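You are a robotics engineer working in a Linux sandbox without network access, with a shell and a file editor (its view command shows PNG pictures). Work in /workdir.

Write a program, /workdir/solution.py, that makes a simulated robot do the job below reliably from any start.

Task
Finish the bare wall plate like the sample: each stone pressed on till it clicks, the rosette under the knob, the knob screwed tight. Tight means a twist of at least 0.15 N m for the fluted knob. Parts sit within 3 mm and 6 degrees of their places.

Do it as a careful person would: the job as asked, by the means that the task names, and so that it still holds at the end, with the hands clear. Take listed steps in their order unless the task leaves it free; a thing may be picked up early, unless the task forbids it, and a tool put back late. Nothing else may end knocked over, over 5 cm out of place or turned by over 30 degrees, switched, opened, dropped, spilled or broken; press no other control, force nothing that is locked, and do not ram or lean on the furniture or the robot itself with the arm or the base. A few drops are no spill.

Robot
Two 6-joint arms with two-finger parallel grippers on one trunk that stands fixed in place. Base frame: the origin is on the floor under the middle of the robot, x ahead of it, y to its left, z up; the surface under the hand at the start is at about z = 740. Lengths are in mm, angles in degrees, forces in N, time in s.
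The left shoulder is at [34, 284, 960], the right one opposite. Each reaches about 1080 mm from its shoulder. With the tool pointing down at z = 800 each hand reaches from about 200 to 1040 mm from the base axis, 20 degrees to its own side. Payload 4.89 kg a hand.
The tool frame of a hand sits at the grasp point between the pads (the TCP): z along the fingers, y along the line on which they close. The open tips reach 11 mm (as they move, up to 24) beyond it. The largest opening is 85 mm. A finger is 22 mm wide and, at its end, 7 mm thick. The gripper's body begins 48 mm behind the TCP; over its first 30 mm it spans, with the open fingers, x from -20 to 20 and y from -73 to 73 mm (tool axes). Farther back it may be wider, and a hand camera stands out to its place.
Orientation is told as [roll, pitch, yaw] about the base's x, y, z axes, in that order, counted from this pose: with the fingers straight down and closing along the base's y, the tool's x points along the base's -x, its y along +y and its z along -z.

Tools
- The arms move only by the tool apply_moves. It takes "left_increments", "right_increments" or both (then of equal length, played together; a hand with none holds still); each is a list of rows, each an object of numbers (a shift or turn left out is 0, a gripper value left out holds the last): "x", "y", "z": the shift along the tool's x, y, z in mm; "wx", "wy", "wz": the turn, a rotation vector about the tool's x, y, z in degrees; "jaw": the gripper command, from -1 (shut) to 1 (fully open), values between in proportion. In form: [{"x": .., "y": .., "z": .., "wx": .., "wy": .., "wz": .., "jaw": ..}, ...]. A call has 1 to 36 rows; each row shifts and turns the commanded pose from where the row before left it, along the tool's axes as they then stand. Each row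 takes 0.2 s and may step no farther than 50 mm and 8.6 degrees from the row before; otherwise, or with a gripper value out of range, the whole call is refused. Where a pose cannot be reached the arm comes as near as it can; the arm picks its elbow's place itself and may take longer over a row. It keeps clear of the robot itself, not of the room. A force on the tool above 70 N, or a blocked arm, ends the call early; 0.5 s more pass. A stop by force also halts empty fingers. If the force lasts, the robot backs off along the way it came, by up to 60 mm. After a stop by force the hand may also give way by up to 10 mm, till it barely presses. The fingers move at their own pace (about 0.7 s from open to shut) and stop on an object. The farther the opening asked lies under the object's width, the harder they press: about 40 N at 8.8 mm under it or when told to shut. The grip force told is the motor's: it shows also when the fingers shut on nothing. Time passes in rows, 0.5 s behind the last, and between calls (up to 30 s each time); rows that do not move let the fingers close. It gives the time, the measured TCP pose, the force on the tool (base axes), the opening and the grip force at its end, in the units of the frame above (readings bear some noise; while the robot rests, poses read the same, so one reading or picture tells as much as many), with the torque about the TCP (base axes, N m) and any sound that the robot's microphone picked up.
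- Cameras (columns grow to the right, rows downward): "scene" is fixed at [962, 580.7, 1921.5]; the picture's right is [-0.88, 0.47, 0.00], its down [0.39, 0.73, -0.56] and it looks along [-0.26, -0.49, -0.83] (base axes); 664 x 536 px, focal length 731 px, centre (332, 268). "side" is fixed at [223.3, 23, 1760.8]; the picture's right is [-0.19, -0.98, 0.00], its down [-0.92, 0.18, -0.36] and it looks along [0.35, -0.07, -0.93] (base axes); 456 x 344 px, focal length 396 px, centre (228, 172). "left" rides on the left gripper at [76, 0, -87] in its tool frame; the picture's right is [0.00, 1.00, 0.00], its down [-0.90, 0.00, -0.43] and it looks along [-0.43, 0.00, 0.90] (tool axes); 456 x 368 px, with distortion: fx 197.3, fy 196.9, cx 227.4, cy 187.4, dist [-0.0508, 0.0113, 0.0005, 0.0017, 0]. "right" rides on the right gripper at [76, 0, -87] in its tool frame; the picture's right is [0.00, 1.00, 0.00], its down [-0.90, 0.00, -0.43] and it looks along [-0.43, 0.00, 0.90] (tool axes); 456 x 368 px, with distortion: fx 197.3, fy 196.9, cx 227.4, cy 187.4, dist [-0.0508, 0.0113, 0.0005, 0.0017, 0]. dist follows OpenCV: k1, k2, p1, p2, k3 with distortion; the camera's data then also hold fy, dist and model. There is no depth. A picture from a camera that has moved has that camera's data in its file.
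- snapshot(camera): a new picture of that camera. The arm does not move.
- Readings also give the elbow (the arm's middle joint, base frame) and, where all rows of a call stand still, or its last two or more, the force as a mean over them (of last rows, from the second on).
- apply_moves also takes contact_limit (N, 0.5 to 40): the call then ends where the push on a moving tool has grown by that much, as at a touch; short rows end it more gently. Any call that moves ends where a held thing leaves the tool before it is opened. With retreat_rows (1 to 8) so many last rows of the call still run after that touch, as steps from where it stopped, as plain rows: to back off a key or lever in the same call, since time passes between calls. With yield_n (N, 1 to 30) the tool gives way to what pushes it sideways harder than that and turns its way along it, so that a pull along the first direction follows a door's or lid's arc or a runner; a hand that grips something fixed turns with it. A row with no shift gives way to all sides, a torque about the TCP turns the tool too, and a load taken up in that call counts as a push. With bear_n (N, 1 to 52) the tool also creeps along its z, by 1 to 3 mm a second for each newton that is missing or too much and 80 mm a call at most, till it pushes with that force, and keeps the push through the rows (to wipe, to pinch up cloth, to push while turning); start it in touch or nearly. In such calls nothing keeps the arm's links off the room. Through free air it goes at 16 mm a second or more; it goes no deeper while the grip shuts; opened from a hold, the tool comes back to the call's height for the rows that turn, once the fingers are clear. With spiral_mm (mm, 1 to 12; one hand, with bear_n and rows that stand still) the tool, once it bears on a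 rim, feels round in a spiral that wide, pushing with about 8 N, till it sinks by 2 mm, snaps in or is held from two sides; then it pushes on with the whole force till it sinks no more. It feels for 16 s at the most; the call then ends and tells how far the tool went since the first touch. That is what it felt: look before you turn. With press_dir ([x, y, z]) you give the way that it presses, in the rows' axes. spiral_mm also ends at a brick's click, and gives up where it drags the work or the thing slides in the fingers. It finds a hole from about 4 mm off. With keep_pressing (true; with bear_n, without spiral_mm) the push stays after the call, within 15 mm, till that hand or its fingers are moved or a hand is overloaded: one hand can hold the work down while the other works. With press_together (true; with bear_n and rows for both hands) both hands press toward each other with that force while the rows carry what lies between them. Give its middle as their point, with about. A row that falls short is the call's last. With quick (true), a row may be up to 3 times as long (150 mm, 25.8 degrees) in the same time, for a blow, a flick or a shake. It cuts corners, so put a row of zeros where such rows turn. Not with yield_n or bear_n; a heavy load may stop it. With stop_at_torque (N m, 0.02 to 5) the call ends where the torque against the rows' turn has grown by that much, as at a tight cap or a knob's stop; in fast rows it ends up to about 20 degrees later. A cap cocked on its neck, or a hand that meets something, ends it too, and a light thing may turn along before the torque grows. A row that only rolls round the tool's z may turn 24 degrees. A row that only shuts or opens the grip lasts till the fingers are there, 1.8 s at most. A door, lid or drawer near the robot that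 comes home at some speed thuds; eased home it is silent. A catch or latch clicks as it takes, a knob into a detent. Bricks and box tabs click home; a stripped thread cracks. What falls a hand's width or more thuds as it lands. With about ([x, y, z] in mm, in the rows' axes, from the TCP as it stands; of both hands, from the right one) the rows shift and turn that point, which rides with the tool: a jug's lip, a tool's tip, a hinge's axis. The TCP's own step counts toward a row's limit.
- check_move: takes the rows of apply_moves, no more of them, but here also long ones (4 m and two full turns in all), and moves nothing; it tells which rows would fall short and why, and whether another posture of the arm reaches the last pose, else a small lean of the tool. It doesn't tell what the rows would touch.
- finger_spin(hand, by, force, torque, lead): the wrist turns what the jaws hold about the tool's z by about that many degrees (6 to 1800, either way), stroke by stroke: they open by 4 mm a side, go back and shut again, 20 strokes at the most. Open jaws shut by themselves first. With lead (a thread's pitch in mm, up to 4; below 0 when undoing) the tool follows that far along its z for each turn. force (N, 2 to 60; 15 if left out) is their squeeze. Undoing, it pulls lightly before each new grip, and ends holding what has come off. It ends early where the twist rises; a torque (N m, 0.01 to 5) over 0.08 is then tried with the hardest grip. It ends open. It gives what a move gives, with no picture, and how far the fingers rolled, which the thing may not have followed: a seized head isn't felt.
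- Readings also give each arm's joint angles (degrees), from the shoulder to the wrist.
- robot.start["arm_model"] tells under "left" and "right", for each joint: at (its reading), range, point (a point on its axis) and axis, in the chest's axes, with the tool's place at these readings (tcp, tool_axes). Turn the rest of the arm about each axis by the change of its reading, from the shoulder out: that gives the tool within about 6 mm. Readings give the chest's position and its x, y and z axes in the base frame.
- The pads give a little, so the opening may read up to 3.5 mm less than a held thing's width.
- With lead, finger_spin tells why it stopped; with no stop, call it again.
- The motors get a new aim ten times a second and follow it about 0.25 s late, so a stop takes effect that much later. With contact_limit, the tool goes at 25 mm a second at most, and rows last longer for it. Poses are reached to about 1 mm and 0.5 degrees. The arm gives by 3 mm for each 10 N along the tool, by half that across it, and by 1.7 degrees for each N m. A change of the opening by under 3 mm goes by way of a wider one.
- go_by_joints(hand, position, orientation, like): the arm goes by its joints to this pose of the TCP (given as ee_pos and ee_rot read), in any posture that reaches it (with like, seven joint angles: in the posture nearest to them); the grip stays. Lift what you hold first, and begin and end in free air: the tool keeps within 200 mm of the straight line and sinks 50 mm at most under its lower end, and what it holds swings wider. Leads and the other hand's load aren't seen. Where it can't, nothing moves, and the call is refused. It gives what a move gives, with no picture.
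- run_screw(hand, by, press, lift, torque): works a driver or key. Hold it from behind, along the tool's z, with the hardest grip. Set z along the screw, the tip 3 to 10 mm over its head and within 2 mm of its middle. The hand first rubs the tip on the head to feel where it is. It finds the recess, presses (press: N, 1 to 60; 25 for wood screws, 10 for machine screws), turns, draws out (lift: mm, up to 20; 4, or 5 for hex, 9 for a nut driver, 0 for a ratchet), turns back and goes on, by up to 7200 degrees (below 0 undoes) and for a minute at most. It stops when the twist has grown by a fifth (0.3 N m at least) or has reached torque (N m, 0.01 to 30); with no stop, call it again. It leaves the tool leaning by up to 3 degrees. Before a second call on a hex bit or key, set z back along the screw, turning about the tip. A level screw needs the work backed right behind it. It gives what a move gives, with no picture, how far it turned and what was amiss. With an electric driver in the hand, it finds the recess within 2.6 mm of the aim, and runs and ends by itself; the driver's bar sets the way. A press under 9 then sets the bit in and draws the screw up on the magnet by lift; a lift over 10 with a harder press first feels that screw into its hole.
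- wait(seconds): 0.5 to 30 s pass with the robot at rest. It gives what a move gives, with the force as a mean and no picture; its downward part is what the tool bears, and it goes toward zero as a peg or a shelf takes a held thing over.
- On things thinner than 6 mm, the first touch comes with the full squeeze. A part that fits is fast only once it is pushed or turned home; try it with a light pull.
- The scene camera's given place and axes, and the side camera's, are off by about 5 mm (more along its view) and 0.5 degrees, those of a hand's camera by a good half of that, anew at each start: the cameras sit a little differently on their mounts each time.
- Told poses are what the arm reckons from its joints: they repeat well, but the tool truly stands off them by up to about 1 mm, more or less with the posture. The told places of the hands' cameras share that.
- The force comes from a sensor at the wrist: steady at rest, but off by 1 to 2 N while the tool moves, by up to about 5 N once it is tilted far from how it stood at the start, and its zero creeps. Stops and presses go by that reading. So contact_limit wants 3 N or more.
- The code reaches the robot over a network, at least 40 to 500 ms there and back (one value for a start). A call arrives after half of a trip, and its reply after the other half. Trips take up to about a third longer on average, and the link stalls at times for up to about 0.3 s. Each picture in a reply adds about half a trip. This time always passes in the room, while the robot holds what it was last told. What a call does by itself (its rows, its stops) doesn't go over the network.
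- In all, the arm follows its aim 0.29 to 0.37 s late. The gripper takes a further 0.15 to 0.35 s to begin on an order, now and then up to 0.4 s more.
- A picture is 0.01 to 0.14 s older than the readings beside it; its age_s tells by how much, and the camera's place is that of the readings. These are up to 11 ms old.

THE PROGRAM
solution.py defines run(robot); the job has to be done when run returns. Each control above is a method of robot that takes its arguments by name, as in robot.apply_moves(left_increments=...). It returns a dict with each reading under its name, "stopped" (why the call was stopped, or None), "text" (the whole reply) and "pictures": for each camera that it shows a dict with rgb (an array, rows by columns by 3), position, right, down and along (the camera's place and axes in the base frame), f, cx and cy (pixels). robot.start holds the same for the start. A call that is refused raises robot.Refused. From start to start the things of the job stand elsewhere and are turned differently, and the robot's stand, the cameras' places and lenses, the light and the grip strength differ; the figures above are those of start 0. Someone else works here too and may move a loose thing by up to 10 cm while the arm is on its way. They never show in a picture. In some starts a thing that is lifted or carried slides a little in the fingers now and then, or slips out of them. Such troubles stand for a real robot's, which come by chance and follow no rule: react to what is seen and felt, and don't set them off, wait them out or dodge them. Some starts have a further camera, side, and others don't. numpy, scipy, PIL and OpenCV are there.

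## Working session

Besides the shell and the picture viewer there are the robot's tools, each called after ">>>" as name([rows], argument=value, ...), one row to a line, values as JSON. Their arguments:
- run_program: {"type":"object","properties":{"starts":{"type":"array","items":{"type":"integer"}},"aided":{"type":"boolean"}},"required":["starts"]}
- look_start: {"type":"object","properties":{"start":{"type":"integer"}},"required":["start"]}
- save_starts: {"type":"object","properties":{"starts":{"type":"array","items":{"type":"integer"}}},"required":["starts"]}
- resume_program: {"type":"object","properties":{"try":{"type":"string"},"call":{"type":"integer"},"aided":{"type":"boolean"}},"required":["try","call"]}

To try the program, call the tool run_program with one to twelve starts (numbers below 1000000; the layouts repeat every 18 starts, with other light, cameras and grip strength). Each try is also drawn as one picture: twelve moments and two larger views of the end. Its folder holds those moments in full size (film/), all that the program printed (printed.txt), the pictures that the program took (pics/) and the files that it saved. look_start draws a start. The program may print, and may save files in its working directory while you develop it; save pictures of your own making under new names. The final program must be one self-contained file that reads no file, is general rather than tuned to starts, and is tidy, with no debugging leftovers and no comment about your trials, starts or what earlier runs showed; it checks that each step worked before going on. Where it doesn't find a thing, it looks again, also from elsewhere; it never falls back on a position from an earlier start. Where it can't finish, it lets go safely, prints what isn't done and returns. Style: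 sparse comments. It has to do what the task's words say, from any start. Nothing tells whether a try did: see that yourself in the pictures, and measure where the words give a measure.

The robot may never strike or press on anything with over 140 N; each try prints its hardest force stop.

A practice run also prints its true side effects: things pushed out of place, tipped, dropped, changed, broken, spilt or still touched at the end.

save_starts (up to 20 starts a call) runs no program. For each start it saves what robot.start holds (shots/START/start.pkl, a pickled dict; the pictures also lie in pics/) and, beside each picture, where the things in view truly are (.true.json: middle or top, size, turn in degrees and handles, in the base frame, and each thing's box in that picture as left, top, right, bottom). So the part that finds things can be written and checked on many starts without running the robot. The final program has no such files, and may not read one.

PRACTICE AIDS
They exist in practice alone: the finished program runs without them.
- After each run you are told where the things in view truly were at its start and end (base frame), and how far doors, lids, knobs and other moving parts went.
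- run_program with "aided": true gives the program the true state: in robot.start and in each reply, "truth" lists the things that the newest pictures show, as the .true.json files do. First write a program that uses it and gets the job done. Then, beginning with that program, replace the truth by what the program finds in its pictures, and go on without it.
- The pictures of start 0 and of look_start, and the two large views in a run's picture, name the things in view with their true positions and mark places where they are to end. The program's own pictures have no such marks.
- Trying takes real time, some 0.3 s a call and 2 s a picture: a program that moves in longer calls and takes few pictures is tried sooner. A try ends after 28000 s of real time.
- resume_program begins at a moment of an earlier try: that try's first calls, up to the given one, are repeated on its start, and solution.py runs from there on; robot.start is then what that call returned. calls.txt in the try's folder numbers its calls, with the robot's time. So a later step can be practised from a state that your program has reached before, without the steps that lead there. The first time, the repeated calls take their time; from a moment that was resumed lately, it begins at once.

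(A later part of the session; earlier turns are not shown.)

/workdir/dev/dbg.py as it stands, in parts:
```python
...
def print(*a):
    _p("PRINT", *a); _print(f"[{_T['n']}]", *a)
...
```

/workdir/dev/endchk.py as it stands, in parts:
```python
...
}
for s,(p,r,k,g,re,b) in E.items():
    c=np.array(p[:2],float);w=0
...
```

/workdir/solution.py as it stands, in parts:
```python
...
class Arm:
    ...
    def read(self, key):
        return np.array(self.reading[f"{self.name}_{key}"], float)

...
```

>>> run_program(starts=[4506,4507,4508,4509,4510,4511,90013,90015,90017,90018,90020,90022])

```text
start 4506: the program ran to its end; ended at 697 s after 303 calls; force stops 0; side effects: none; picture: runs/039_start4506/film.png
truly, at the start (base frame, mm): bare wall plate middle [745.0, 0.0, 753.0], turned -90.0 degrees; enamel rosette middle [791.0, 256.0, 745.0], turned -54.0 degrees; fluted knob middle [836.0, -178.0, 755.0], turned 86.0 degrees; green stone middle [791.0, 363.0, 749.0], turned 178.0 degrees; green stone middle [527.0, -86.0, 749.0], turned -88.0 degrees; green stone middle [691.0, 170.0, 749.0], turned 169.0 degrees; green stone middle [906.0, 54.0, 749.0], turned -174.0 degrees; red stone middle [593.0, 251.0, 749.0], turned -41.0 degrees; blue stone middle [731.0, 199.0, 749.0], turned -15.0 degrees; red stone middle [556.0, 26.0, 749.0], turned 93.0 degrees; blue stone middle [784.0, 166.0, 749.0], turned -155.0 degrees; red stone middle [886.0, 210.0, 749.0], turned -133.0 degrees; blue stone middle [453.0, -234.0, 749.0], turned -80.0 degrees; red stone middle [928.0, -298.0, 749.0], turned -43.0 degrees; blue stone middle [648.0, -215.0, 749.0], turned 158.0 degrees
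truly, at the end (base frame, mm): bare wall plate middle [743.0, 0.0, 753.0], turned -91.0 degrees; enamel rosette middle [743.0, 0.0, 752.0], turned -92.0 degrees; fluted knob middle [743.0, 0.0, 772.0], turned 48.0 degrees; green stone middle [698.0, 0.0, 756.0], turned 171.0 degrees; green stone middle [743.0, -45.0, 756.0], turned -88.0 degrees; green stone middle [744.0, 45.0, 756.0], turned 168.0 degrees; green stone middle [788.0, -1.0, 756.0], turned -173.0 degrees; red stone middle [660.0, 1.0, 756.0], turned -38.0 degrees; blue stone middle [685.0, 59.0, 756.0], turned -59.0 degrees; red stone middle [742.0, -83.0, 756.0], turned -178.0 degrees; blue stone middle [803.0, 58.0, 756.0], turned -117.0 degrees; red stone middle [744.0, 83.0, 756.0], turned 139.0 degrees; blue stone middle [684.0, -58.0, 756.0], turned -38.0 degrees; red stone middle [826.0, -1.0, 756.0], turned -46.0 degrees; blue stone middle [801.0, -60.0, 756.0], turned 121.0 degrees
The plate is finished.

start 4507: the program ran to its end; ended at 738 s after 304 calls; force stops 0; side effects: none; picture: runs/039_start4507/film.png
truly, at the start (base frame, mm): bare wall plate middle [713.0, 19.0, 753.0], turned -83.0 degrees; enamel rosette middle [633.0, 200.0, 745.0], turned -97.0 degrees; fluted knob middle [830.0, -259.0, 755.0], turned -126.0 degrees; green stone middle [660.0, 325.0, 749.0], turned -115.0 degrees; green stone middle [673.0, -390.0, 749.0], turned 114.0 degrees; green stone middle [496.0, 32.0, 749.0], turned -10.0 degrees; green stone middle [750.0, -151.0, 749.0], turned 84.0 degrees; red stone middle [867.0, 243.0, 749.0], turned -69.0 degrees; blue stone middle [702.0, 288.0, 749.0], turned -66.0 degrees; red stone middle [652.0, -215.0, 749.0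], turned 51.0 degrees; blue stone middle [769.0, 198.0, 749.0], turned 156.0 degrees; red stone middle [897.0, -150.0, 749.0], turned 106.0 degrees; blue stone middle [541.0, 106.0, 749.0], turned -30.0 degrees; red stone middle [685.0, -275.0, 749.0], turned 85.0 degrees; blue stone middle [477.0, -169.0, 749.0], turned 154.0 degrees
truly, at the end (base frame, mm): bare wall plate middle [712.0, 18.0, 753.0], turned -84.0 degrees; enamel rosette middle [711.0, 17.0, 752.0], turned -130.0 degrees; fluted knob middle [712.0, 18.0, 772.0], turned -162.0 degrees; green stone middle [707.0, 62.0, 756.0], turned -111.0 degrees; green stone middle [667.0, 13.0, 756.0], turned 108.0 degrees; green stone middle [756.0, 23.0, 756.0], turned -14.0 degrees; green stone middle [717.0, -27.0, 756.0], turned 86.0 degrees; red stone middle [702.0, 100.0, 756.0], turned -159.0 degrees; blue stone middle [647.0, 70.0, 756.0], turned -110.0 degrees; red stone middle [629.0, 9.0, 756.0], turned 60.0 degrees; blue stone middle [763.0, 82.0, 756.0], turned -151.0 degrees; red stone middle [794.0, 27.0, 756.0], turned 52.0 degrees; blue stone middle [776.0, -34.0, 756.0], turned -72.0 degrees; red stone middle [721.0, -65.0, 756.0], turned -178.0 degrees; blue stone middle [660.0, -47.0, 756.0], turned -160.0 degrees
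The plate is finished.

start 4508: the program ran to its end; ended at 1032 s after 435 calls; force stops 0; side effects: none; picture: runs/039_start4508/film.png
truly, at the start (base frame, mm): bare wall plate middle [710.0, -60.0, 753.0], turned -161.0 degrees; enamel rosette middle [892.0, 147.0, 745.0], turned -106.0 degrees; fluted knob middle [941.0, -351.0, 755.0], turned 133.0 degrees; green stone middle [657.0, 250.0, 749.0], turned 60.0 degrees; green stone middle [745.0, -424.0, 749.0], turned -67.0 degrees; green stone middle [952.0, -79.0, 749.0], turned -144.0 degrees; green stone middle [852.0, -334.0, 749.0], turned 118.0 degrees; red stone middle [726.0, 152.0, 749.0], turned -10.0 degrees; blue stone middle [967.0, 121.0, 749.0], turned 68.0 degrees; red stone middle [804.0, -326.0, 749.0], turned -70.0 degrees; blue stone middle [907.0, -52.0, 749.0], turned -111.0 degrees; red stone middle [956.0, 172.0, 749.0], turned 70.0 degrees; blue stone middle [520.0, -314.0, 749.0], turned -108.0 degrees; red stone middle [689.0, -248.0, 749.0], turned 86.0 degrees; blue stone middle [910.0, -299.0, 749.0], turned -165.0 degrees
truly, at the end (base frame, mm): bare wall plate middle [640.0, -86.0, 753.0], turned -162.0 degrees; enamel rosette middle [640.0, -86.0, 752.0], turned -119.0 degrees; fluted knob middle [640.0, -86.0, 772.0], turned 109.0 degrees; green stone middle [627.0, -43.0, 756.0], turned 59.0 degrees; green stone middle [654.0, -129.0, 756.0], turned -64.0 degrees; green stone middle [683.0, -72.0, 756.0], turned -139.0 degrees; green stone middle [597.0, -100.0, 756.0], turned 120.0 degrees; red stone middle [615.0, -7.0, 756.0], turned 90.0 degrees; blue stone middle [714.0, -124.0, 756.0], turned 46.0 degrees; red stone middle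 [665.0, -165.0, 756.0], turned 31.0 degrees; blue stone middle [567.0, -48.0, 756.0], turned -131.0 degrees; red stone middle [719.0, -61.0, 756.0], turned 69.0 degrees; blue stone middle [602.0, -160.0, 756.0], turned -42.0 degrees; red stone middle [561.0, -111.0, 756.0], turned 102.0 degrees; blue stone middle [679.0, -12.0, 756.0], turned -102.0 degrees
Setback: the views of the plate do not agree.
Setback: the red part left the fingers.
Setback: a red part had fallen over.
Setback: a red part had fallen over.
The plate is finished.

start 4509: the program ran to its end; ended at 718 s after 298 calls; force stops 0; side effects: none; picture: runs/039_start4509/film.png
truly, at the start (base frame, mm): bare wall plate middle [704.0, 3.0, 753.0], turned -87.0 degrees; enamel rosette middle [636.0, 265.0, 745.0], turned 63.0 degrees; fluted knob middle [536.0, -120.0, 755.0], turned -156.0 degrees; green stone middle [579.0, 327.0, 749.0], turned -46.0 degrees; green stone middle [805.0, -210.0, 749.0], turned 37.0 degrees; green stone middle [565.0, 248.0, 749.0], turned 94.0 degrees; green stone middle [866.0, -144.0, 749.0], turned 113.0 degrees; red stone middle [762.0, 253.0, 749.0], turned -45.0 degrees; blue stone middle [882.0, 230.0, 749.0], turned -83.0 degrees; red stone middle [446.0, 64.0, 749.0], turned -77.0 degrees; blue stone middle [503.0, 6.0, 749.0], turned -79.0 degrees; red stone middle [568.0, 186.0, 749.0], turned 154.0 degrees; blue stone middle [607.0, -270.0, 749.0], turned -36.0 degrees; red stone middle [684.0, -222.0, 749.0], turned 52.0 degrees; blue stone middle [511.0, -179.0, 749.0], turned -96.0 degrees
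truly, at the end (base frame, mm): bare wall plate middle [703.0, 5.0, 753.0], turned -87.0 degrees; enamel rosette middle [702.0, 5.0, 752.0], turned 25.0 degrees; fluted knob middle [703.0, 5.0, 772.0], turned 172.0 degrees; green stone middle [658.0, 2.0, 756.0], turned -42.0 degrees; green stone middle [705.0, -40.0, 756.0], turned 36.0 degrees; green stone middle [700.0, 50.0, 756.0], turned 90.0 degrees; green stone middle [748.0, 7.0, 756.0], turned 73.0 degrees; red stone middle [786.0, 9.0, 756.0], turned -46.0 degrees; blue stone middle [764.0, -51.0, 756.0], turned -59.0 degrees; red stone middle [707.0, -78.0, 756.0], turned 19.0 degrees; blue stone middle [641.0, 60.0, 756.0], turned -120.0 degrees; red stone middle [699.0, 88.0, 756.0], turned 68.0 degrees; blue stone middle [647.0, -57.0, 756.0], turned 6.0 degrees; red stone middle [620.0, 0.0, 756.0], turned 55.0 degrees; blue stone middle [758.0, 66.0, 756.0], turned -48.0 degrees
The plate is finished.

start 4510: the program ran to its end; ended at 710 s after 300 calls; force stops 0; side effects: none; picture: runs/039_start4510/film.png
truly, at the start (base frame, mm): bare wall plate middle [691.0, -67.0, 753.0], turned -82.0 degrees; enamel rosette middle [470.0, 162.0, 745.0], turned 86.0 degrees; fluted knob middle [756.0, -319.0, 755.0], turned -52.0 degrees; green stone middle [612.0, 314.0, 749.0], turned 72.0 degrees; green stone middle [658.0, -284.0, 749.0], turned -10.0 degrees; green stone middle [471.0, 89.0, 749.0], turned -172.0 degrees; green stone middle [861.0, -116.0, 749.0], turned 90.0 degrees; red stone middle [491.0, -66.0, 749.0], turned 45.0 degrees; blue stone middle [773.0, 167.0, 749.0], turned -67.0 degrees; red stone middle [831.0, -281.0, 749.0], turned 137.0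 degrees; blue stone middle [826.0, 155.0, 749.0], turned 178.0 degrees; red stone middle [656.0, 129.0, 749.0], turned -145.0 degrees; blue stone middle [809.0, -236.0, 749.0], turned 93.0 degrees; red stone middle [610.0, -323.0, 749.0], turned -91.0 degrees; blue stone middle [558.0, -277.0, 749.0], turned 153.0 degrees
truly, at the end (base frame, mm): bare wall plate middle [689.0, -68.0, 753.0], turned -82.0 degrees; enamel rosette middle [689.0, -68.0, 752.0], turned 52.0 degrees; fluted knob middle [689.0, -68.0, 772.0], turned -90.0 degrees; green stone middle [683.0, -23.0, 756.0], turned 78.0 degrees; green stone middle [695.0, -113.0, 756.0], turned -5.0 degrees; green stone middle [645.0, -74.0, 756.0], turned -170.0 degrees; green stone middle [734.0, -62.0, 756.0], turned 89.0 degrees; red stone middle [607.0, -79.0, 756.0], turned 52.0 degrees; blue stone middle [623.0, -18.0, 756.0], turned -108.0 degrees; red stone middle [772.0, -57.0, 756.0], turned 161.0 degrees; blue stone middle [740.0, -2.0, 756.0], turned -135.0 degrees; red stone middle [678.0, 14.0, 756.0], turned 141.0 degrees; blue stone middle [755.0, -118.0, 756.0], turned 58.0 degrees; red stone middle [700.0, -150.0, 756.0], turned 4.0 degrees; blue stone middle [639.0, -134.0, 756.0], turned -160.0 degrees
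The plate is finished.

start 4511: the program ran to its end; ended at 741 s after 322 calls; force stops 0; side effects: none; picture: runs/039_start4511/film.png
truly, at the start (base frame, mm): bare wall plate middle [679.0, 122.0, 753.0], turned -99.0 degrees; enamel rosette middle [868.0, 19.0, 745.0], turned -112.0 degrees; fluted knob middle [803.0, -64.0, 755.0], turned 64.0 degrees; green stone middle [884.0, 306.0, 749.0], turned 180.0 degrees; green stone middle [798.0, -190.0, 749.0], turned 15.0 degrees; green stone middle [461.0, 217.0, 749.0], turned 28.0 degrees; green stone middle [864.0, -111.0, 749.0], turned 15.0 degrees; red stone middle [938.0, 324.0, 749.0], turned 58.0 degrees; blue stone middle [779.0, 359.0, 749.0], turned 121.0 degrees; red stone middle [649.0, -149.0, 749.0], turned 58.0 degrees; blue stone middle [753.0, 309.0, 749.0], turned 67.0 degrees; red stone middle [915.0, 156.0, 749.0], turned 39.0 degrees; blue stone middle [717.0, -185.0, 749.0], turned -97.0 degrees; red stone middle [640.0, -72.0, 749.0], turned 49.0 degrees; blue stone middle [857.0, -57.0, 749.0], turned 86.0 degrees
truly, at the end (base frame, mm): bare wall plate middle [680.0, 121.0, 753.0], turned -99.0 degrees; enamel rosette middle [680.0, 121.0, 752.0], turned -77.0 degrees; fluted knob middle [680.0, 121.0, 772.0], turned 30.0 degrees; green stone middle [724.0, 114.0, 756.0], turned 178.0 degrees; green stone middle [673.0, 76.0, 756.0], turned 15.0 degrees; green stone middle [635.0, 128.0, 756.0], turned 28.0 degrees; green stone middle [687.0, 165.0, 756.0], turned 14.0 degrees; red stone middle [762.0, 108.0, 756.0], turned 55.0 degrees; blue stone middle [747.0, 170.0, 756.0], turned 151.0 degrees; red stone middle [667.0, 39.0, 756.0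], turned 138.0 degrees; blue stone middle [631.0, 188.0, 756.0], turned 13.0 degrees; red stone middle [598.0, 134.0, 756.0], turned 37.0 degrees; blue stone middle [613.0, 72.0, 756.0], turned -60.0 degrees; red stone middle [693.0, 203.0, 756.0], turned -51.0 degrees; blue stone middle [728.0, 54.0, 756.0], turned 29.0 degrees
Setback: the blue part is no longer where it was seen.
The plate is finished.

start 90013: the program ran to its end; ended at 706 s after 295 calls; force stops 0; side effects: none; picture: runs/039_start90013/film.png
truly, at the start (base frame, mm): bare wall plate middle [590.0, 42.0, 753.0], turned -167.0 degrees; enamel rosette middle [867.0, 346.0, 745.0], turned 70.0 degrees; fluted knob middle [786.0, 95.0, 755.0], turned 134.0 degrees; green stone middle [777.0, 151.0, 749.0], turned -118.0 degrees; green stone middle [704.0, -256.0, 749.0], turned 113.0 degrees; green stone middle [659.0, 283.0, 749.0], turned 120.0 degrees; green stone middle [776.0, -19.0, 749.0], turned -130.0 degrees; red stone middle [826.0, 237.0, 749.0], turned -65.0 degrees; blue stone middle [584.0, 327.0, 749.0], turned 84.0 degrees; red stone middle [666.0, -180.0, 749.0], turned 119.0 degrees; blue stone middle [670.0, 363.0, 749.0], turned 58.0 degrees; red stone middle [541.0, 347.0, 749.0], turned -70.0 degrees; blue stone middle [766.0, -161.0, 749.0], turned 131.0 degrees; red stone middle [650.0, -293.0, 749.0], turned 131.0 degrees; blue stone middle [790.0, 28.0, 749.0], turned 138.0 degrees
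truly, at the end (base frame, mm): bare wall plate middle [590.0, 42.0, 753.0], turned -168.0 degrees; enamel rosette middle [590.0, 42.0, 752.0], turned 34.0 degrees; fluted knob middle [590.0, 42.0, 772.0], turned 110.0 degrees; green stone middle [634.0, 51.0, 756.0], turned -122.0 degrees; green stone middle [546.0, 33.0, 756.0], turned 109.0 degrees; green stone middle [580.0, 86.0, 756.0], turned 115.0 degrees; green stone middle [599.0, -2.0, 756.0], turned -134.0 degrees; red stone middle [671.0, 59.0, 756.0], turned -23.0 degrees; blue stone middle [520.0, 87.0, 756.0], turned 56.0 degrees; red stone middle [607.0, -39.0, 756.0], turned -138.0 degrees; blue stone middle [635.0, 111.0, 756.0], turned 109.0 degrees; red stone middle [572.0, 123.0, 756.0], turned -147.0 degrees; blue stone middle [659.0, -3.0, 756.0], turned 101.0 degrees; red stone middle [508.0, 25.0, 756.0], turned 149.0 degrees; blue stone middle [544.0, -28.0, 756.0], turned -177.0 degrees
The plate is finished.

start 90015: the program ran to its end; ended at 826 s after 359 calls; force stops 0; side effects: none; picture: runs/039_start90015/film.png
truly, at the start (base frame, mm): bare wall plate middle [645.0, 50.0, 753.0], turned -90.0 degrees; enamel rosette middle [639.0, 278.0, 745.0], turned -162.0 degrees; fluted knob middle [691.0, -108.0, 755.0], turned -75.0 degrees; green stone middle [727.0, 233.0, 749.0], turned -148.0 degrees; green stone middle [594.0, -238.0, 749.0], turned -156.0 degrees; green stone middle [484.0, 204.0, 749.0], turned -7.0 degrees; green stone middle [569.0, -293.0, 749.0], turned -169.0 degrees; red stone middle [443.0, 95.0, 749.0], turned -83.0 degrees; blue stone middle [519.0, 363.0, 749.0], turned 20.0 degrees; red stone middle [765.0, -131.0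, 749.0], turned -144.0 degrees; blue stone middle [568.0, 300.0, 749.0], turned 103.0 degrees; red stone middle [464.0, 370.0, 749.0], turned -164.0 degrees; blue stone middle [580.0, -144.0, 749.0], turned 124.0 degrees; red stone middle [818.0, -98.0, 749.0], turned -99.0 degrees; blue stone middle [631.0, -153.0, 749.0], turned -28.0 degrees
truly, at the end (base frame, mm): bare wall plate middle [645.0, 51.0, 753.0], turned -91.0 degrees; enamel rosette middle [644.0, 51.0, 752.0], turned -159.0 degrees; fluted knob middle [645.0, 51.0, 772.0], turned 79.0 degrees; green stone middle [690.0, 50.0, 756.0], turned -149.0 degrees; green stone middle [644.0, 6.0, 756.0], turned -154.0 degrees; green stone middle [646.0, 96.0, 756.0], turned -17.0 degrees; green stone middle [600.0, 52.0, 756.0], turned -166.0 degrees; red stone middle [646.0, 134.0, 756.0], turned -170.0 degrees; blue stone middle [705.0, 109.0, 756.0], turned 61.0 degrees; red stone middle [643.0, -32.0, 756.0], turned -51.0 degrees; blue stone middle [587.0, 111.0, 756.0], turned 56.0 degrees; red stone middle [562.0, 53.0, 756.0], turned -164.0 degrees; blue stone middle [702.0, -9.0, 756.0], turned 83.0 degrees; red stone middle [728.0, 49.0, 756.0], turned -104.0 degrees; blue stone middle [585.0, -6.0, 756.0], turned 14.0 degrees
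Setback: the rosette part left the fingers.
Setback: the rosette part left the fingers.
The plate is finished.

start 90017: the program ran to its end; ended at 691 s after 305 calls; force stops 0; side effects: none; picture: runs/039_start90017/film.png
truly, at the start (base frame, mm): bare wall plate middle [790.0, 16.0, 753.0], turned -85.0 degrees; enamel rosette middle [931.0, 316.0, 745.0], turned 104.0 degrees; fluted knob middle [743.0, -336.0, 755.0], turned 3.0 degrees; green stone middle [596.0, 96.0, 749.0], turned 70.0 degrees; green stone middle [967.0, -151.0, 749.0], turned -166.0 degrees; green stone middle [864.0, 324.0, 749.0], turned 7.0 degrees; green stone middle [684.0, -204.0, 749.0], turned -72.0 degrees; red stone middle [559.0, 186.0, 749.0], turned -25.0 degrees; blue stone middle [955.0, 97.0, 749.0], turned 109.0 degrees; red stone middle [913.0, -202.0, 749.0], turned -111.0 degrees; blue stone middle [967.0, -43.0, 749.0], turned 151.0 degrees; red stone middle [792.0, 185.0, 749.0], turned 67.0 degrees; blue stone middle [911.0, -156.0, 749.0], turned 48.0 degrees; red stone middle [741.0, -196.0, 749.0], turned 51.0 degrees; blue stone middle [862.0, -175.0, 749.0], turned 78.0 degrees
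truly, at the end (base frame, mm): bare wall plate middle [789.0, 17.0, 753.0], turned -86.0 degrees; enamel rosette middle [789.0, 17.0, 752.0], turned 71.0 degrees; fluted knob middle [789.0, 17.0, 772.0], turned -22.0 degrees; green stone middle [744.0, 14.0, 756.0], turned 72.0 degrees; green stone middle [834.0, 20.0, 756.0], turned -168.0 degrees; green stone middle [786.0, 62.0, 756.0], turned 9.0 degrees; green stone middle [792.0, -28.0, 756.0], turned -75.0 degrees; red stone middle [872.0, 23.0, 756.0], turned -19.0 degrees; blue stone middle [844.0, 79.0, 756.0], turned 156.0 degrees; red stone middle [795.0, -66.0, 756.0], turned 19.0 degrees; blue stone middle [852.0, -38.0, 756.0], turned 107.0 degrees; red stone middle [783.0, 100.0, 756.0], turned -13.0 degrees; blue stone middle [727.0, 71.0, 756.0], turned 6.0 degrees; red stone middle [706.0, 11.0, 756.0], turned 50.0 degrees; blue stone middle [735.0, -46.0, 756.0], turned 126.0 degrees
The plate is finished.

start 90018: the program ran to its end; ended at 710 s after 305 calls; force stops 0; side effects: none; picture: runs/039_start90018/film.png
truly, at the start (base frame, mm): bare wall plate middle [647.0, -46.0, 753.0], turned -90.0 degrees; enamel rosette middle [559.0, 147.0, 745.0], turned -144.0 degrees; fluted knob middle [629.0, -347.0, 755.0], turned 160.0 degrees; green stone middle [701.0, 283.0, 749.0], turned 126.0 degrees; green stone middle [777.0, -254.0, 749.0], turned 159.0 degrees; green stone middle [737.0, 112.0, 749.0], turned 178.0 degrees; green stone middle [541.0, -260.0, 749.0], turned 90.0 degrees; red stone middle [760.0, 153.0, 749.0], turned 175.0 degrees; blue stone middle [889.0, 201.0, 749.0], turned -112.0 degrees; red stone middle [442.0, -253.0, 749.0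], turned 46.0 degrees; blue stone middle [811.0, -95.0, 749.0], turned -100.0 degrees; red stone middle [518.0, 231.0, 749.0], turned 147.0 degrees; blue stone middle [453.0, 21.0, 749.0], turned 67.0 degrees; red stone middle [638.0, -260.0, 749.0], turned -170.0 degrees; blue stone middle [745.0, -383.0, 749.0], turned -118.0 degrees
truly, at the end (base frame, mm): bare wall plate middle [579.0, -68.0, 753.0], turned -91.0 degrees; enamel rosette middle [579.0, -68.0, 752.0], turned -114.0 degrees; fluted knob middle [579.0, -68.0, 772.0], turned 123.0 degrees; green stone middle [580.0, -23.0, 756.0], turned 120.0 degrees; green stone middle [624.0, -68.0, 756.0], turned 163.0 degrees; green stone middle [578.0, -113.0, 756.0], turned 111.0 degrees; green stone middle [534.0, -67.0, 756.0], turned 84.0 degrees; red stone middle [662.0, -69.0, 756.0], turned 171.0 degrees; blue stone middle [639.0, -10.0, 756.0], turned -67.0 degrees; red stone middle [496.0, -66.0, 756.0], turned 46.0 degrees; blue stone middle [521.0, -8.0, 756.0], turned -149.0 degrees; red stone middle [580.0, 15.0, 756.0], turned 56.0 degrees; blue stone middle [519.0, -125.0, 756.0], turned 120.0 degrees; red stone middle [577.0, -151.0, 756.0], turned -83.0 degrees; blue stone middle [637.0, -127.0, 756.0], turned -170.0 degrees
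The plate is finished.

start 90020: the program ran to its end; ended at 746 s after 301 calls; force stops 0; side effects: none; picture: runs/039_start90020/film.png
truly, at the start (base frame, mm): bare wall plate middle [653.0, -120.0, 753.0], turned 135.0 degrees; enamel rosette middle [897.0, -10.0, 745.0], turned 166.0 degrees; fluted knob middle [748.0, -403.0, 755.0], turned -31.0 degrees; green stone middle [747.0, 131.0, 749.0], turned -170.0 degrees; green stone middle [872.0, -222.0, 749.0], turned -41.0 degrees; green stone middle [679.0, 179.0, 749.0], turned -179.0 degrees; green stone middle [924.0, -193.0, 749.0], turned -154.0 degrees; red stone middle [609.0, 105.0, 749.0], turned 36.0 degrees; blue stone middle [823.0, 247.0, 749.0], turned 168.0 degrees; red stone middle [559.0, -378.0, 749.0], turned -174.0 degrees; blue stone middle [859.0, 87.0, 749.0], turned 23.0 degrees; red stone middle [819.0, 165.0, 749.0], turned 52.0 degrees; blue stone middle [919.0, -303.0, 749.0], turned -128.0 degrees; red stone middle [979.0, -300.0, 749.0], turned 35.0 degrees; blue stone middle [571.0, -332.0, 749.0], turned 44.0 degrees
truly, at the end (base frame, mm): bare wall plate middle [653.0, -121.0, 753.0], turned 135.0 degrees; enamel rosette middle [653.0, -122.0, 752.0], turned 156.0 degrees; fluted knob middle [653.0, -121.0, 772.0], turned -66.0 degrees; green stone middle [621.0, -89.0, 756.0], turned -171.0 degrees; green stone middle [685.0, -89.0, 756.0], turned -42.0 degrees; green stone middle [621.0, -153.0, 756.0], turned -168.0 degrees; green stone middle [685.0, -153.0, 756.0], turned -153.0 degrees; red stone middle [594.0, -62.0, 756.0], turned -5.0 degrees; blue stone middle [653.0, -38.0, 756.0], turned 75.0 degrees; red stone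 middle [594.0, -180.0, 756.0], turned -148.0 degrees; blue stone middle [653.0, -204.0, 756.0], turned -69.0 degrees; red stone middle [712.0, -62.0, 756.0], turned 101.0 degrees; blue stone middle [736.0, -121.0, 756.0], turned -130.0 degrees; red stone middle [712.0, -180.0, 756.0], turned -12.0 degrees; blue stone middle [570.0, -121.0, 756.0], turned 43.0 degrees
The plate is finished.

start 90022: the program ran to its end; ended at 899 s after 404 calls; force stops 0; side effects: none; picture: runs/039_start90022/film.png
truly, at the start (base frame, mm): bare wall plate middle [765.0, -30.0, 753.0], turned -86.0 degrees; enamel rosette middle [712.0, 341.0, 745.0], turned -22.0 degrees; fluted knob middle [837.0, -251.0, 755.0], turned 5.0 degrees; green stone middle [791.0, 173.0, 749.0], turned -31.0 degrees; green stone middle [771.0, -324.0, 749.0], turned 127.0 degrees; green stone middle [858.0, 201.0, 749.0], turned -35.0 degrees; green stone middle [888.0, -222.0, 749.0], turned -97.0 degrees; red stone middle [590.0, 165.0, 749.0], turned -163.0 degrees; blue stone middle [898.0, 270.0, 749.0], turned -85.0 degrees; red stone middle [721.0, -285.0, 749.0], turned 150.0 degrees; blue stone middle [548.0, 294.0, 749.0], turned 162.0 degrees; red stone middle [942.0, 242.0, 749.0], turned 10.0 degrees; blue stone middle [554.0, -191.0, 749.0], turned 78.0 degrees; red stone middle [638.0, -259.0, 749.0], turned 155.0 degrees; blue stone middle [705.0, -219.0, 749.0], turned -6.0 degrees
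truly, at the end (base frame, mm): bare wall plate middle [766.0, -31.0, 753.0], turned -86.0 degrees; enamel rosette middle [766.0, -30.0, 752.0], turned -64.0 degrees; fluted knob middle [766.0, -31.0, 772.0], turned -21.0 degrees; green stone middle [763.0, 14.0, 756.0], turned -27.0 degrees; green stone middle [721.0, -34.0, 756.0], turned 129.0 degrees; green stone middle [811.0, -28.0, 756.0], turned -37.0 degrees; green stone middle [769.0, -76.0, 756.0], turned -60.0 degrees; red stone middle [849.0, -26.0, 756.0], turned -162.0 degrees; blue stone middle [821.0, 32.0, 756.0], turned -34.0 degrees; red stone middle [683.0, -36.0, 756.0], turned 155.0 degrees; blue stone middle [704.0, 24.0, 756.0], turned 123.0 degrees; red stone middle [761.0, 52.0, 756.0], turned -81.0 degrees; blue stone middle [828.0, -86.0, 756.0], turned 39.0 degrees; red stone middle [771.0, -114.0, 756.0], turned -114.0 degrees; blue stone middle [711.0, -93.0, 756.0], turned 31.0 degrees
Setback: the green part left the fingers.
Setback: a green part lay on the plate.
Setback: the knob did not sit on the thread.
The plate is finished.
```

```bash
cd /workdir && python3 - <<'E'
s=open('dev/endchk.py').read()
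a=s.index("E={"); b=s.index("for s,(p")
s=s[:a]+'''E={
4506:((743,0,-91),(743,0,-92),(743,0),[(698,0),(743,-45),(744,45),(788,-1)],[(660,1),(742,-83),(744,83),(826,-1)],[(685,59),(803,58),(684,-58),(801,-60)]),
4507:((712,18,-84),(711,17,-130),(712,18),[(707,62),(667,13),(756,23),(717,-27)],[(702,100),(629,9),(794,27),(721,-65)],[(647,70),(763,82),(776,-34),(660,-47)]),
4508:((640,-86,-162),(640,-86,-119),(640,-86),[(627,-43),(654,-129),(683,-72),(597,-100)],[(615,-7),(665,-165),(719,-61),(561,-111)],[(714,-124),(567,-48),(602,-160),(679,-12)]),
4509:((703,5,-87),(702,5,25),(703,5),[(658,2),(705,-40),(700,50),(748,7)],[(786,9),(707,-78),(699,88),(620,0)],[(764,-51),(641,60),(647,-57),(758,66)]),
4510:((689,-68,-82),(689,-68,52),(689,-68),[(683,-23),(695,-113),(645,-74),(734,-62)],[(607,-79),(772,-57),(678,14),(700,-150)],[(623,-18),(740,-2),(755,-118),(639,-134)]),
4511:((680,121,-99),(680,121,-77),(680,121),[(724,114),(673,76),(635,128),(687,165)],[(762,108),(667,39),(598,134),(693,203)],[(747,170),(631,188),(613,72),(728,54)]),
90013:((590,42,-168),(590,42,34),(590,42),[(634,51),(546,33),(580,86),(599,-2)],[(671,59),(607,-39),(572,123),(508,25)],[(520,87),(635,111),(659,-3),(544,-28)]),
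90015:((645,51,-91),(644,51,-159),(645,51),[(690,50),(644,6),(646,96),(600,52)],[(646,134),(643,-32),(562,53),(728,49)],[(705,109),(587,111),(702,-9),(585,-6)]),
90017:((789,17,-86),(789,17,71),(789,17),[(744,14),(834,20),(786,62),(792,-28)],[(872,23),(795,-66),(783,100),(706,11)],[(844,79),(852,-38),(727,71),(735,-46)]),
90018:((579,-68,-91),(579,-68,-114),(579,-68),[(580,-23),(624,-68),(578,-113),(534,-67)],[(662,-69),(496,-66),(580,15),(577,-151)],[(639,-10),(521,-8),(519,-125),(637,-127)]),
90020:((653,-121,135),(653,-122,156),(653,-121),[(621,-89),(685,-89),(621,-153),(685,-153)],[(594,-62),(594,-180),(712,-62),(712,-180)],[(653,-38),(653,-204),(736,-121),(570,-121)]),
90022:((766,-31,-86),(766,-30,-64),(766,-31),[(763,14),(721,-34),(811,-28),(769,-76)],[(849,-26),(683,-36),(761,52),(771,-114)],[(821,32),(704,24),(828,-86),(711,-93)]),
}
'''+s[b:]
exec(s)
E
cmp solution.py runs/039_start4506/solution.py && cmp solution.py runs/034_start300/solution.py && echo "solution.py is the tested file"; cat runs/034_*/printed.txt runs/039_*/printed.txt | sed -E 's/(red|green|blue) part/stone/' | sort | uniq -c; grep -l "left the fingers" runs/034_*/printed.txt runs/039_*/printed.txt | wc -l
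```

```text
4506 worst stone 0.8 mm rosette 0.0 mm -1.0 deg knob 0.0 mm
4507 worst stone 1.4 mm rosette 1.4 mm -1.0 deg knob 0.0 mm
4508 worst stone 1.3 mm rosette 0.0 mm -2.0 deg knob 0.0 mm
4509 worst stone 0.9 mm rosette 1.0 mm -0.5 deg knob 0.0 mm
4510 worst stone 1.1 mm rosette 0.0 mm -1.0 deg knob 0.0 mm
4511 worst stone 0.8 mm rosette 0.0 mm -0.5 deg knob 0.0 mm
90013 worst stone 0.9 mm rosette 0.0 mm -0.5 deg knob 0.0 mm
90015 worst stone 0.7 mm rosette 1.0 mm -0.5 deg knob 0.0 mm
90017 worst stone 0.8 mm rosette 0.0 mm -0.5 deg knob 0.0 mm
90018 worst stone 0.8 mm rosette 0.0 mm -0.5 deg knob 0.0 mm
90020 worst stone 0.4 mm rosette 1.0 mm -1.5 deg knob 0.0 mm
90022 worst stone 0.8 mm rosette 1.0 mm -0.5 deg knob 0.0 mm
solution.py is the tested file
      3 Setback: a stone had fallen over.
      4 Setback: a stone lay on the plate.
      1 Setback: the knob did not sit on the thread.
      2 Setback: the rosette part left the fingers.
      3 Setback: the stone is no longer where it was seen.
      6 Setback: the stone left the fingers.
      1 Setback: the views of the plate do not agree.
     24 The plate is finished.
6
```

View /workdir/runs/039_start90018/film.png

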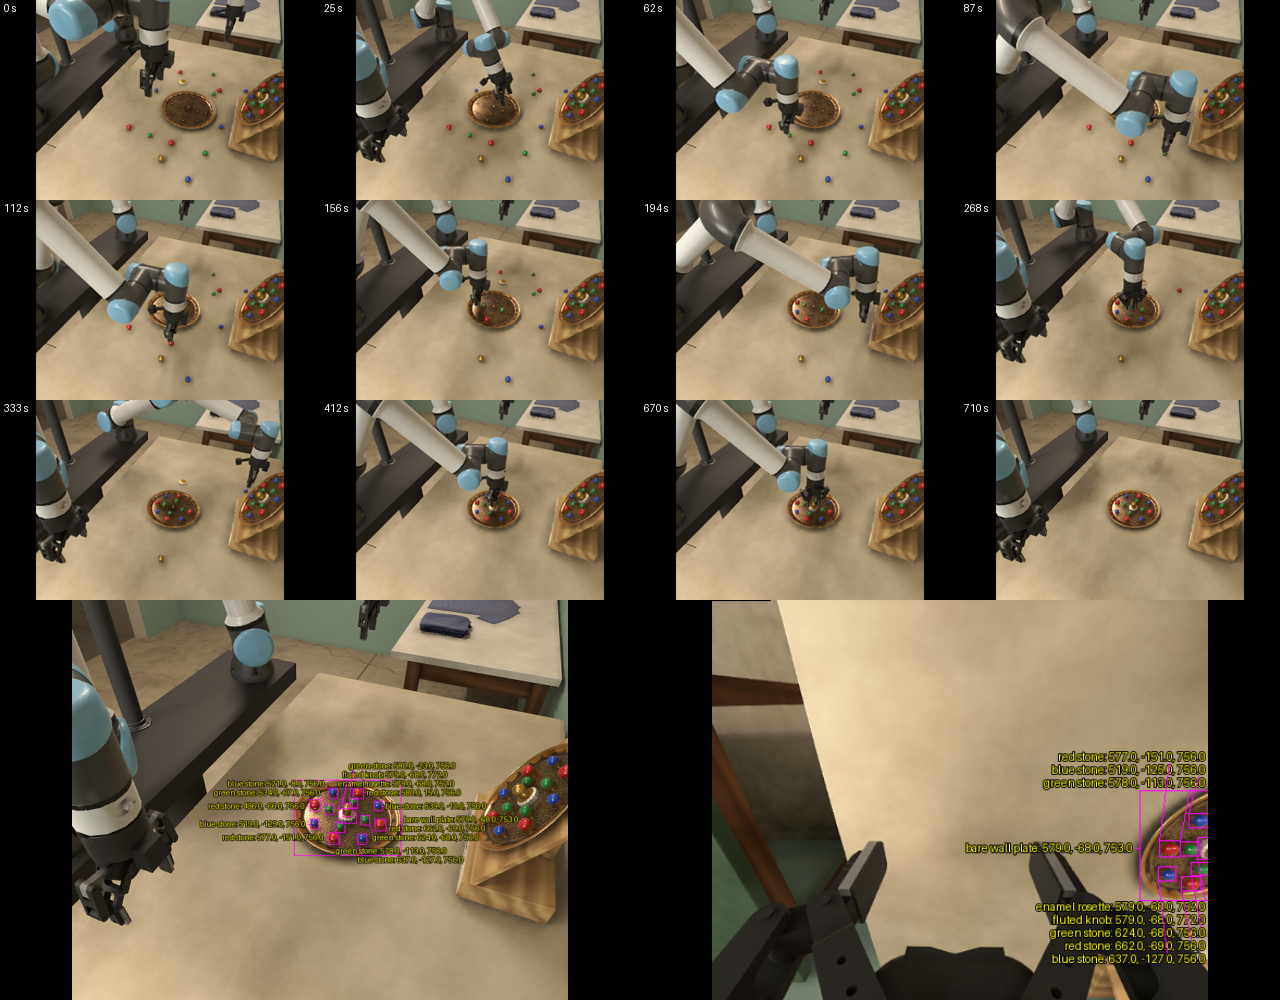

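```bash
cd /workdir && cmp solution.py runs/039_start4506/solution.py && cmp solution.py runs/034_start300/solution.py && echo "identical to the tested file" && python3 -c "import ast;ast.parse(open('solution.py').read());print('parses')" && tail -n 3 solution.py
```

```text
identical to the tested file
parses

def run(robot):
    Job(robot).finish()
```

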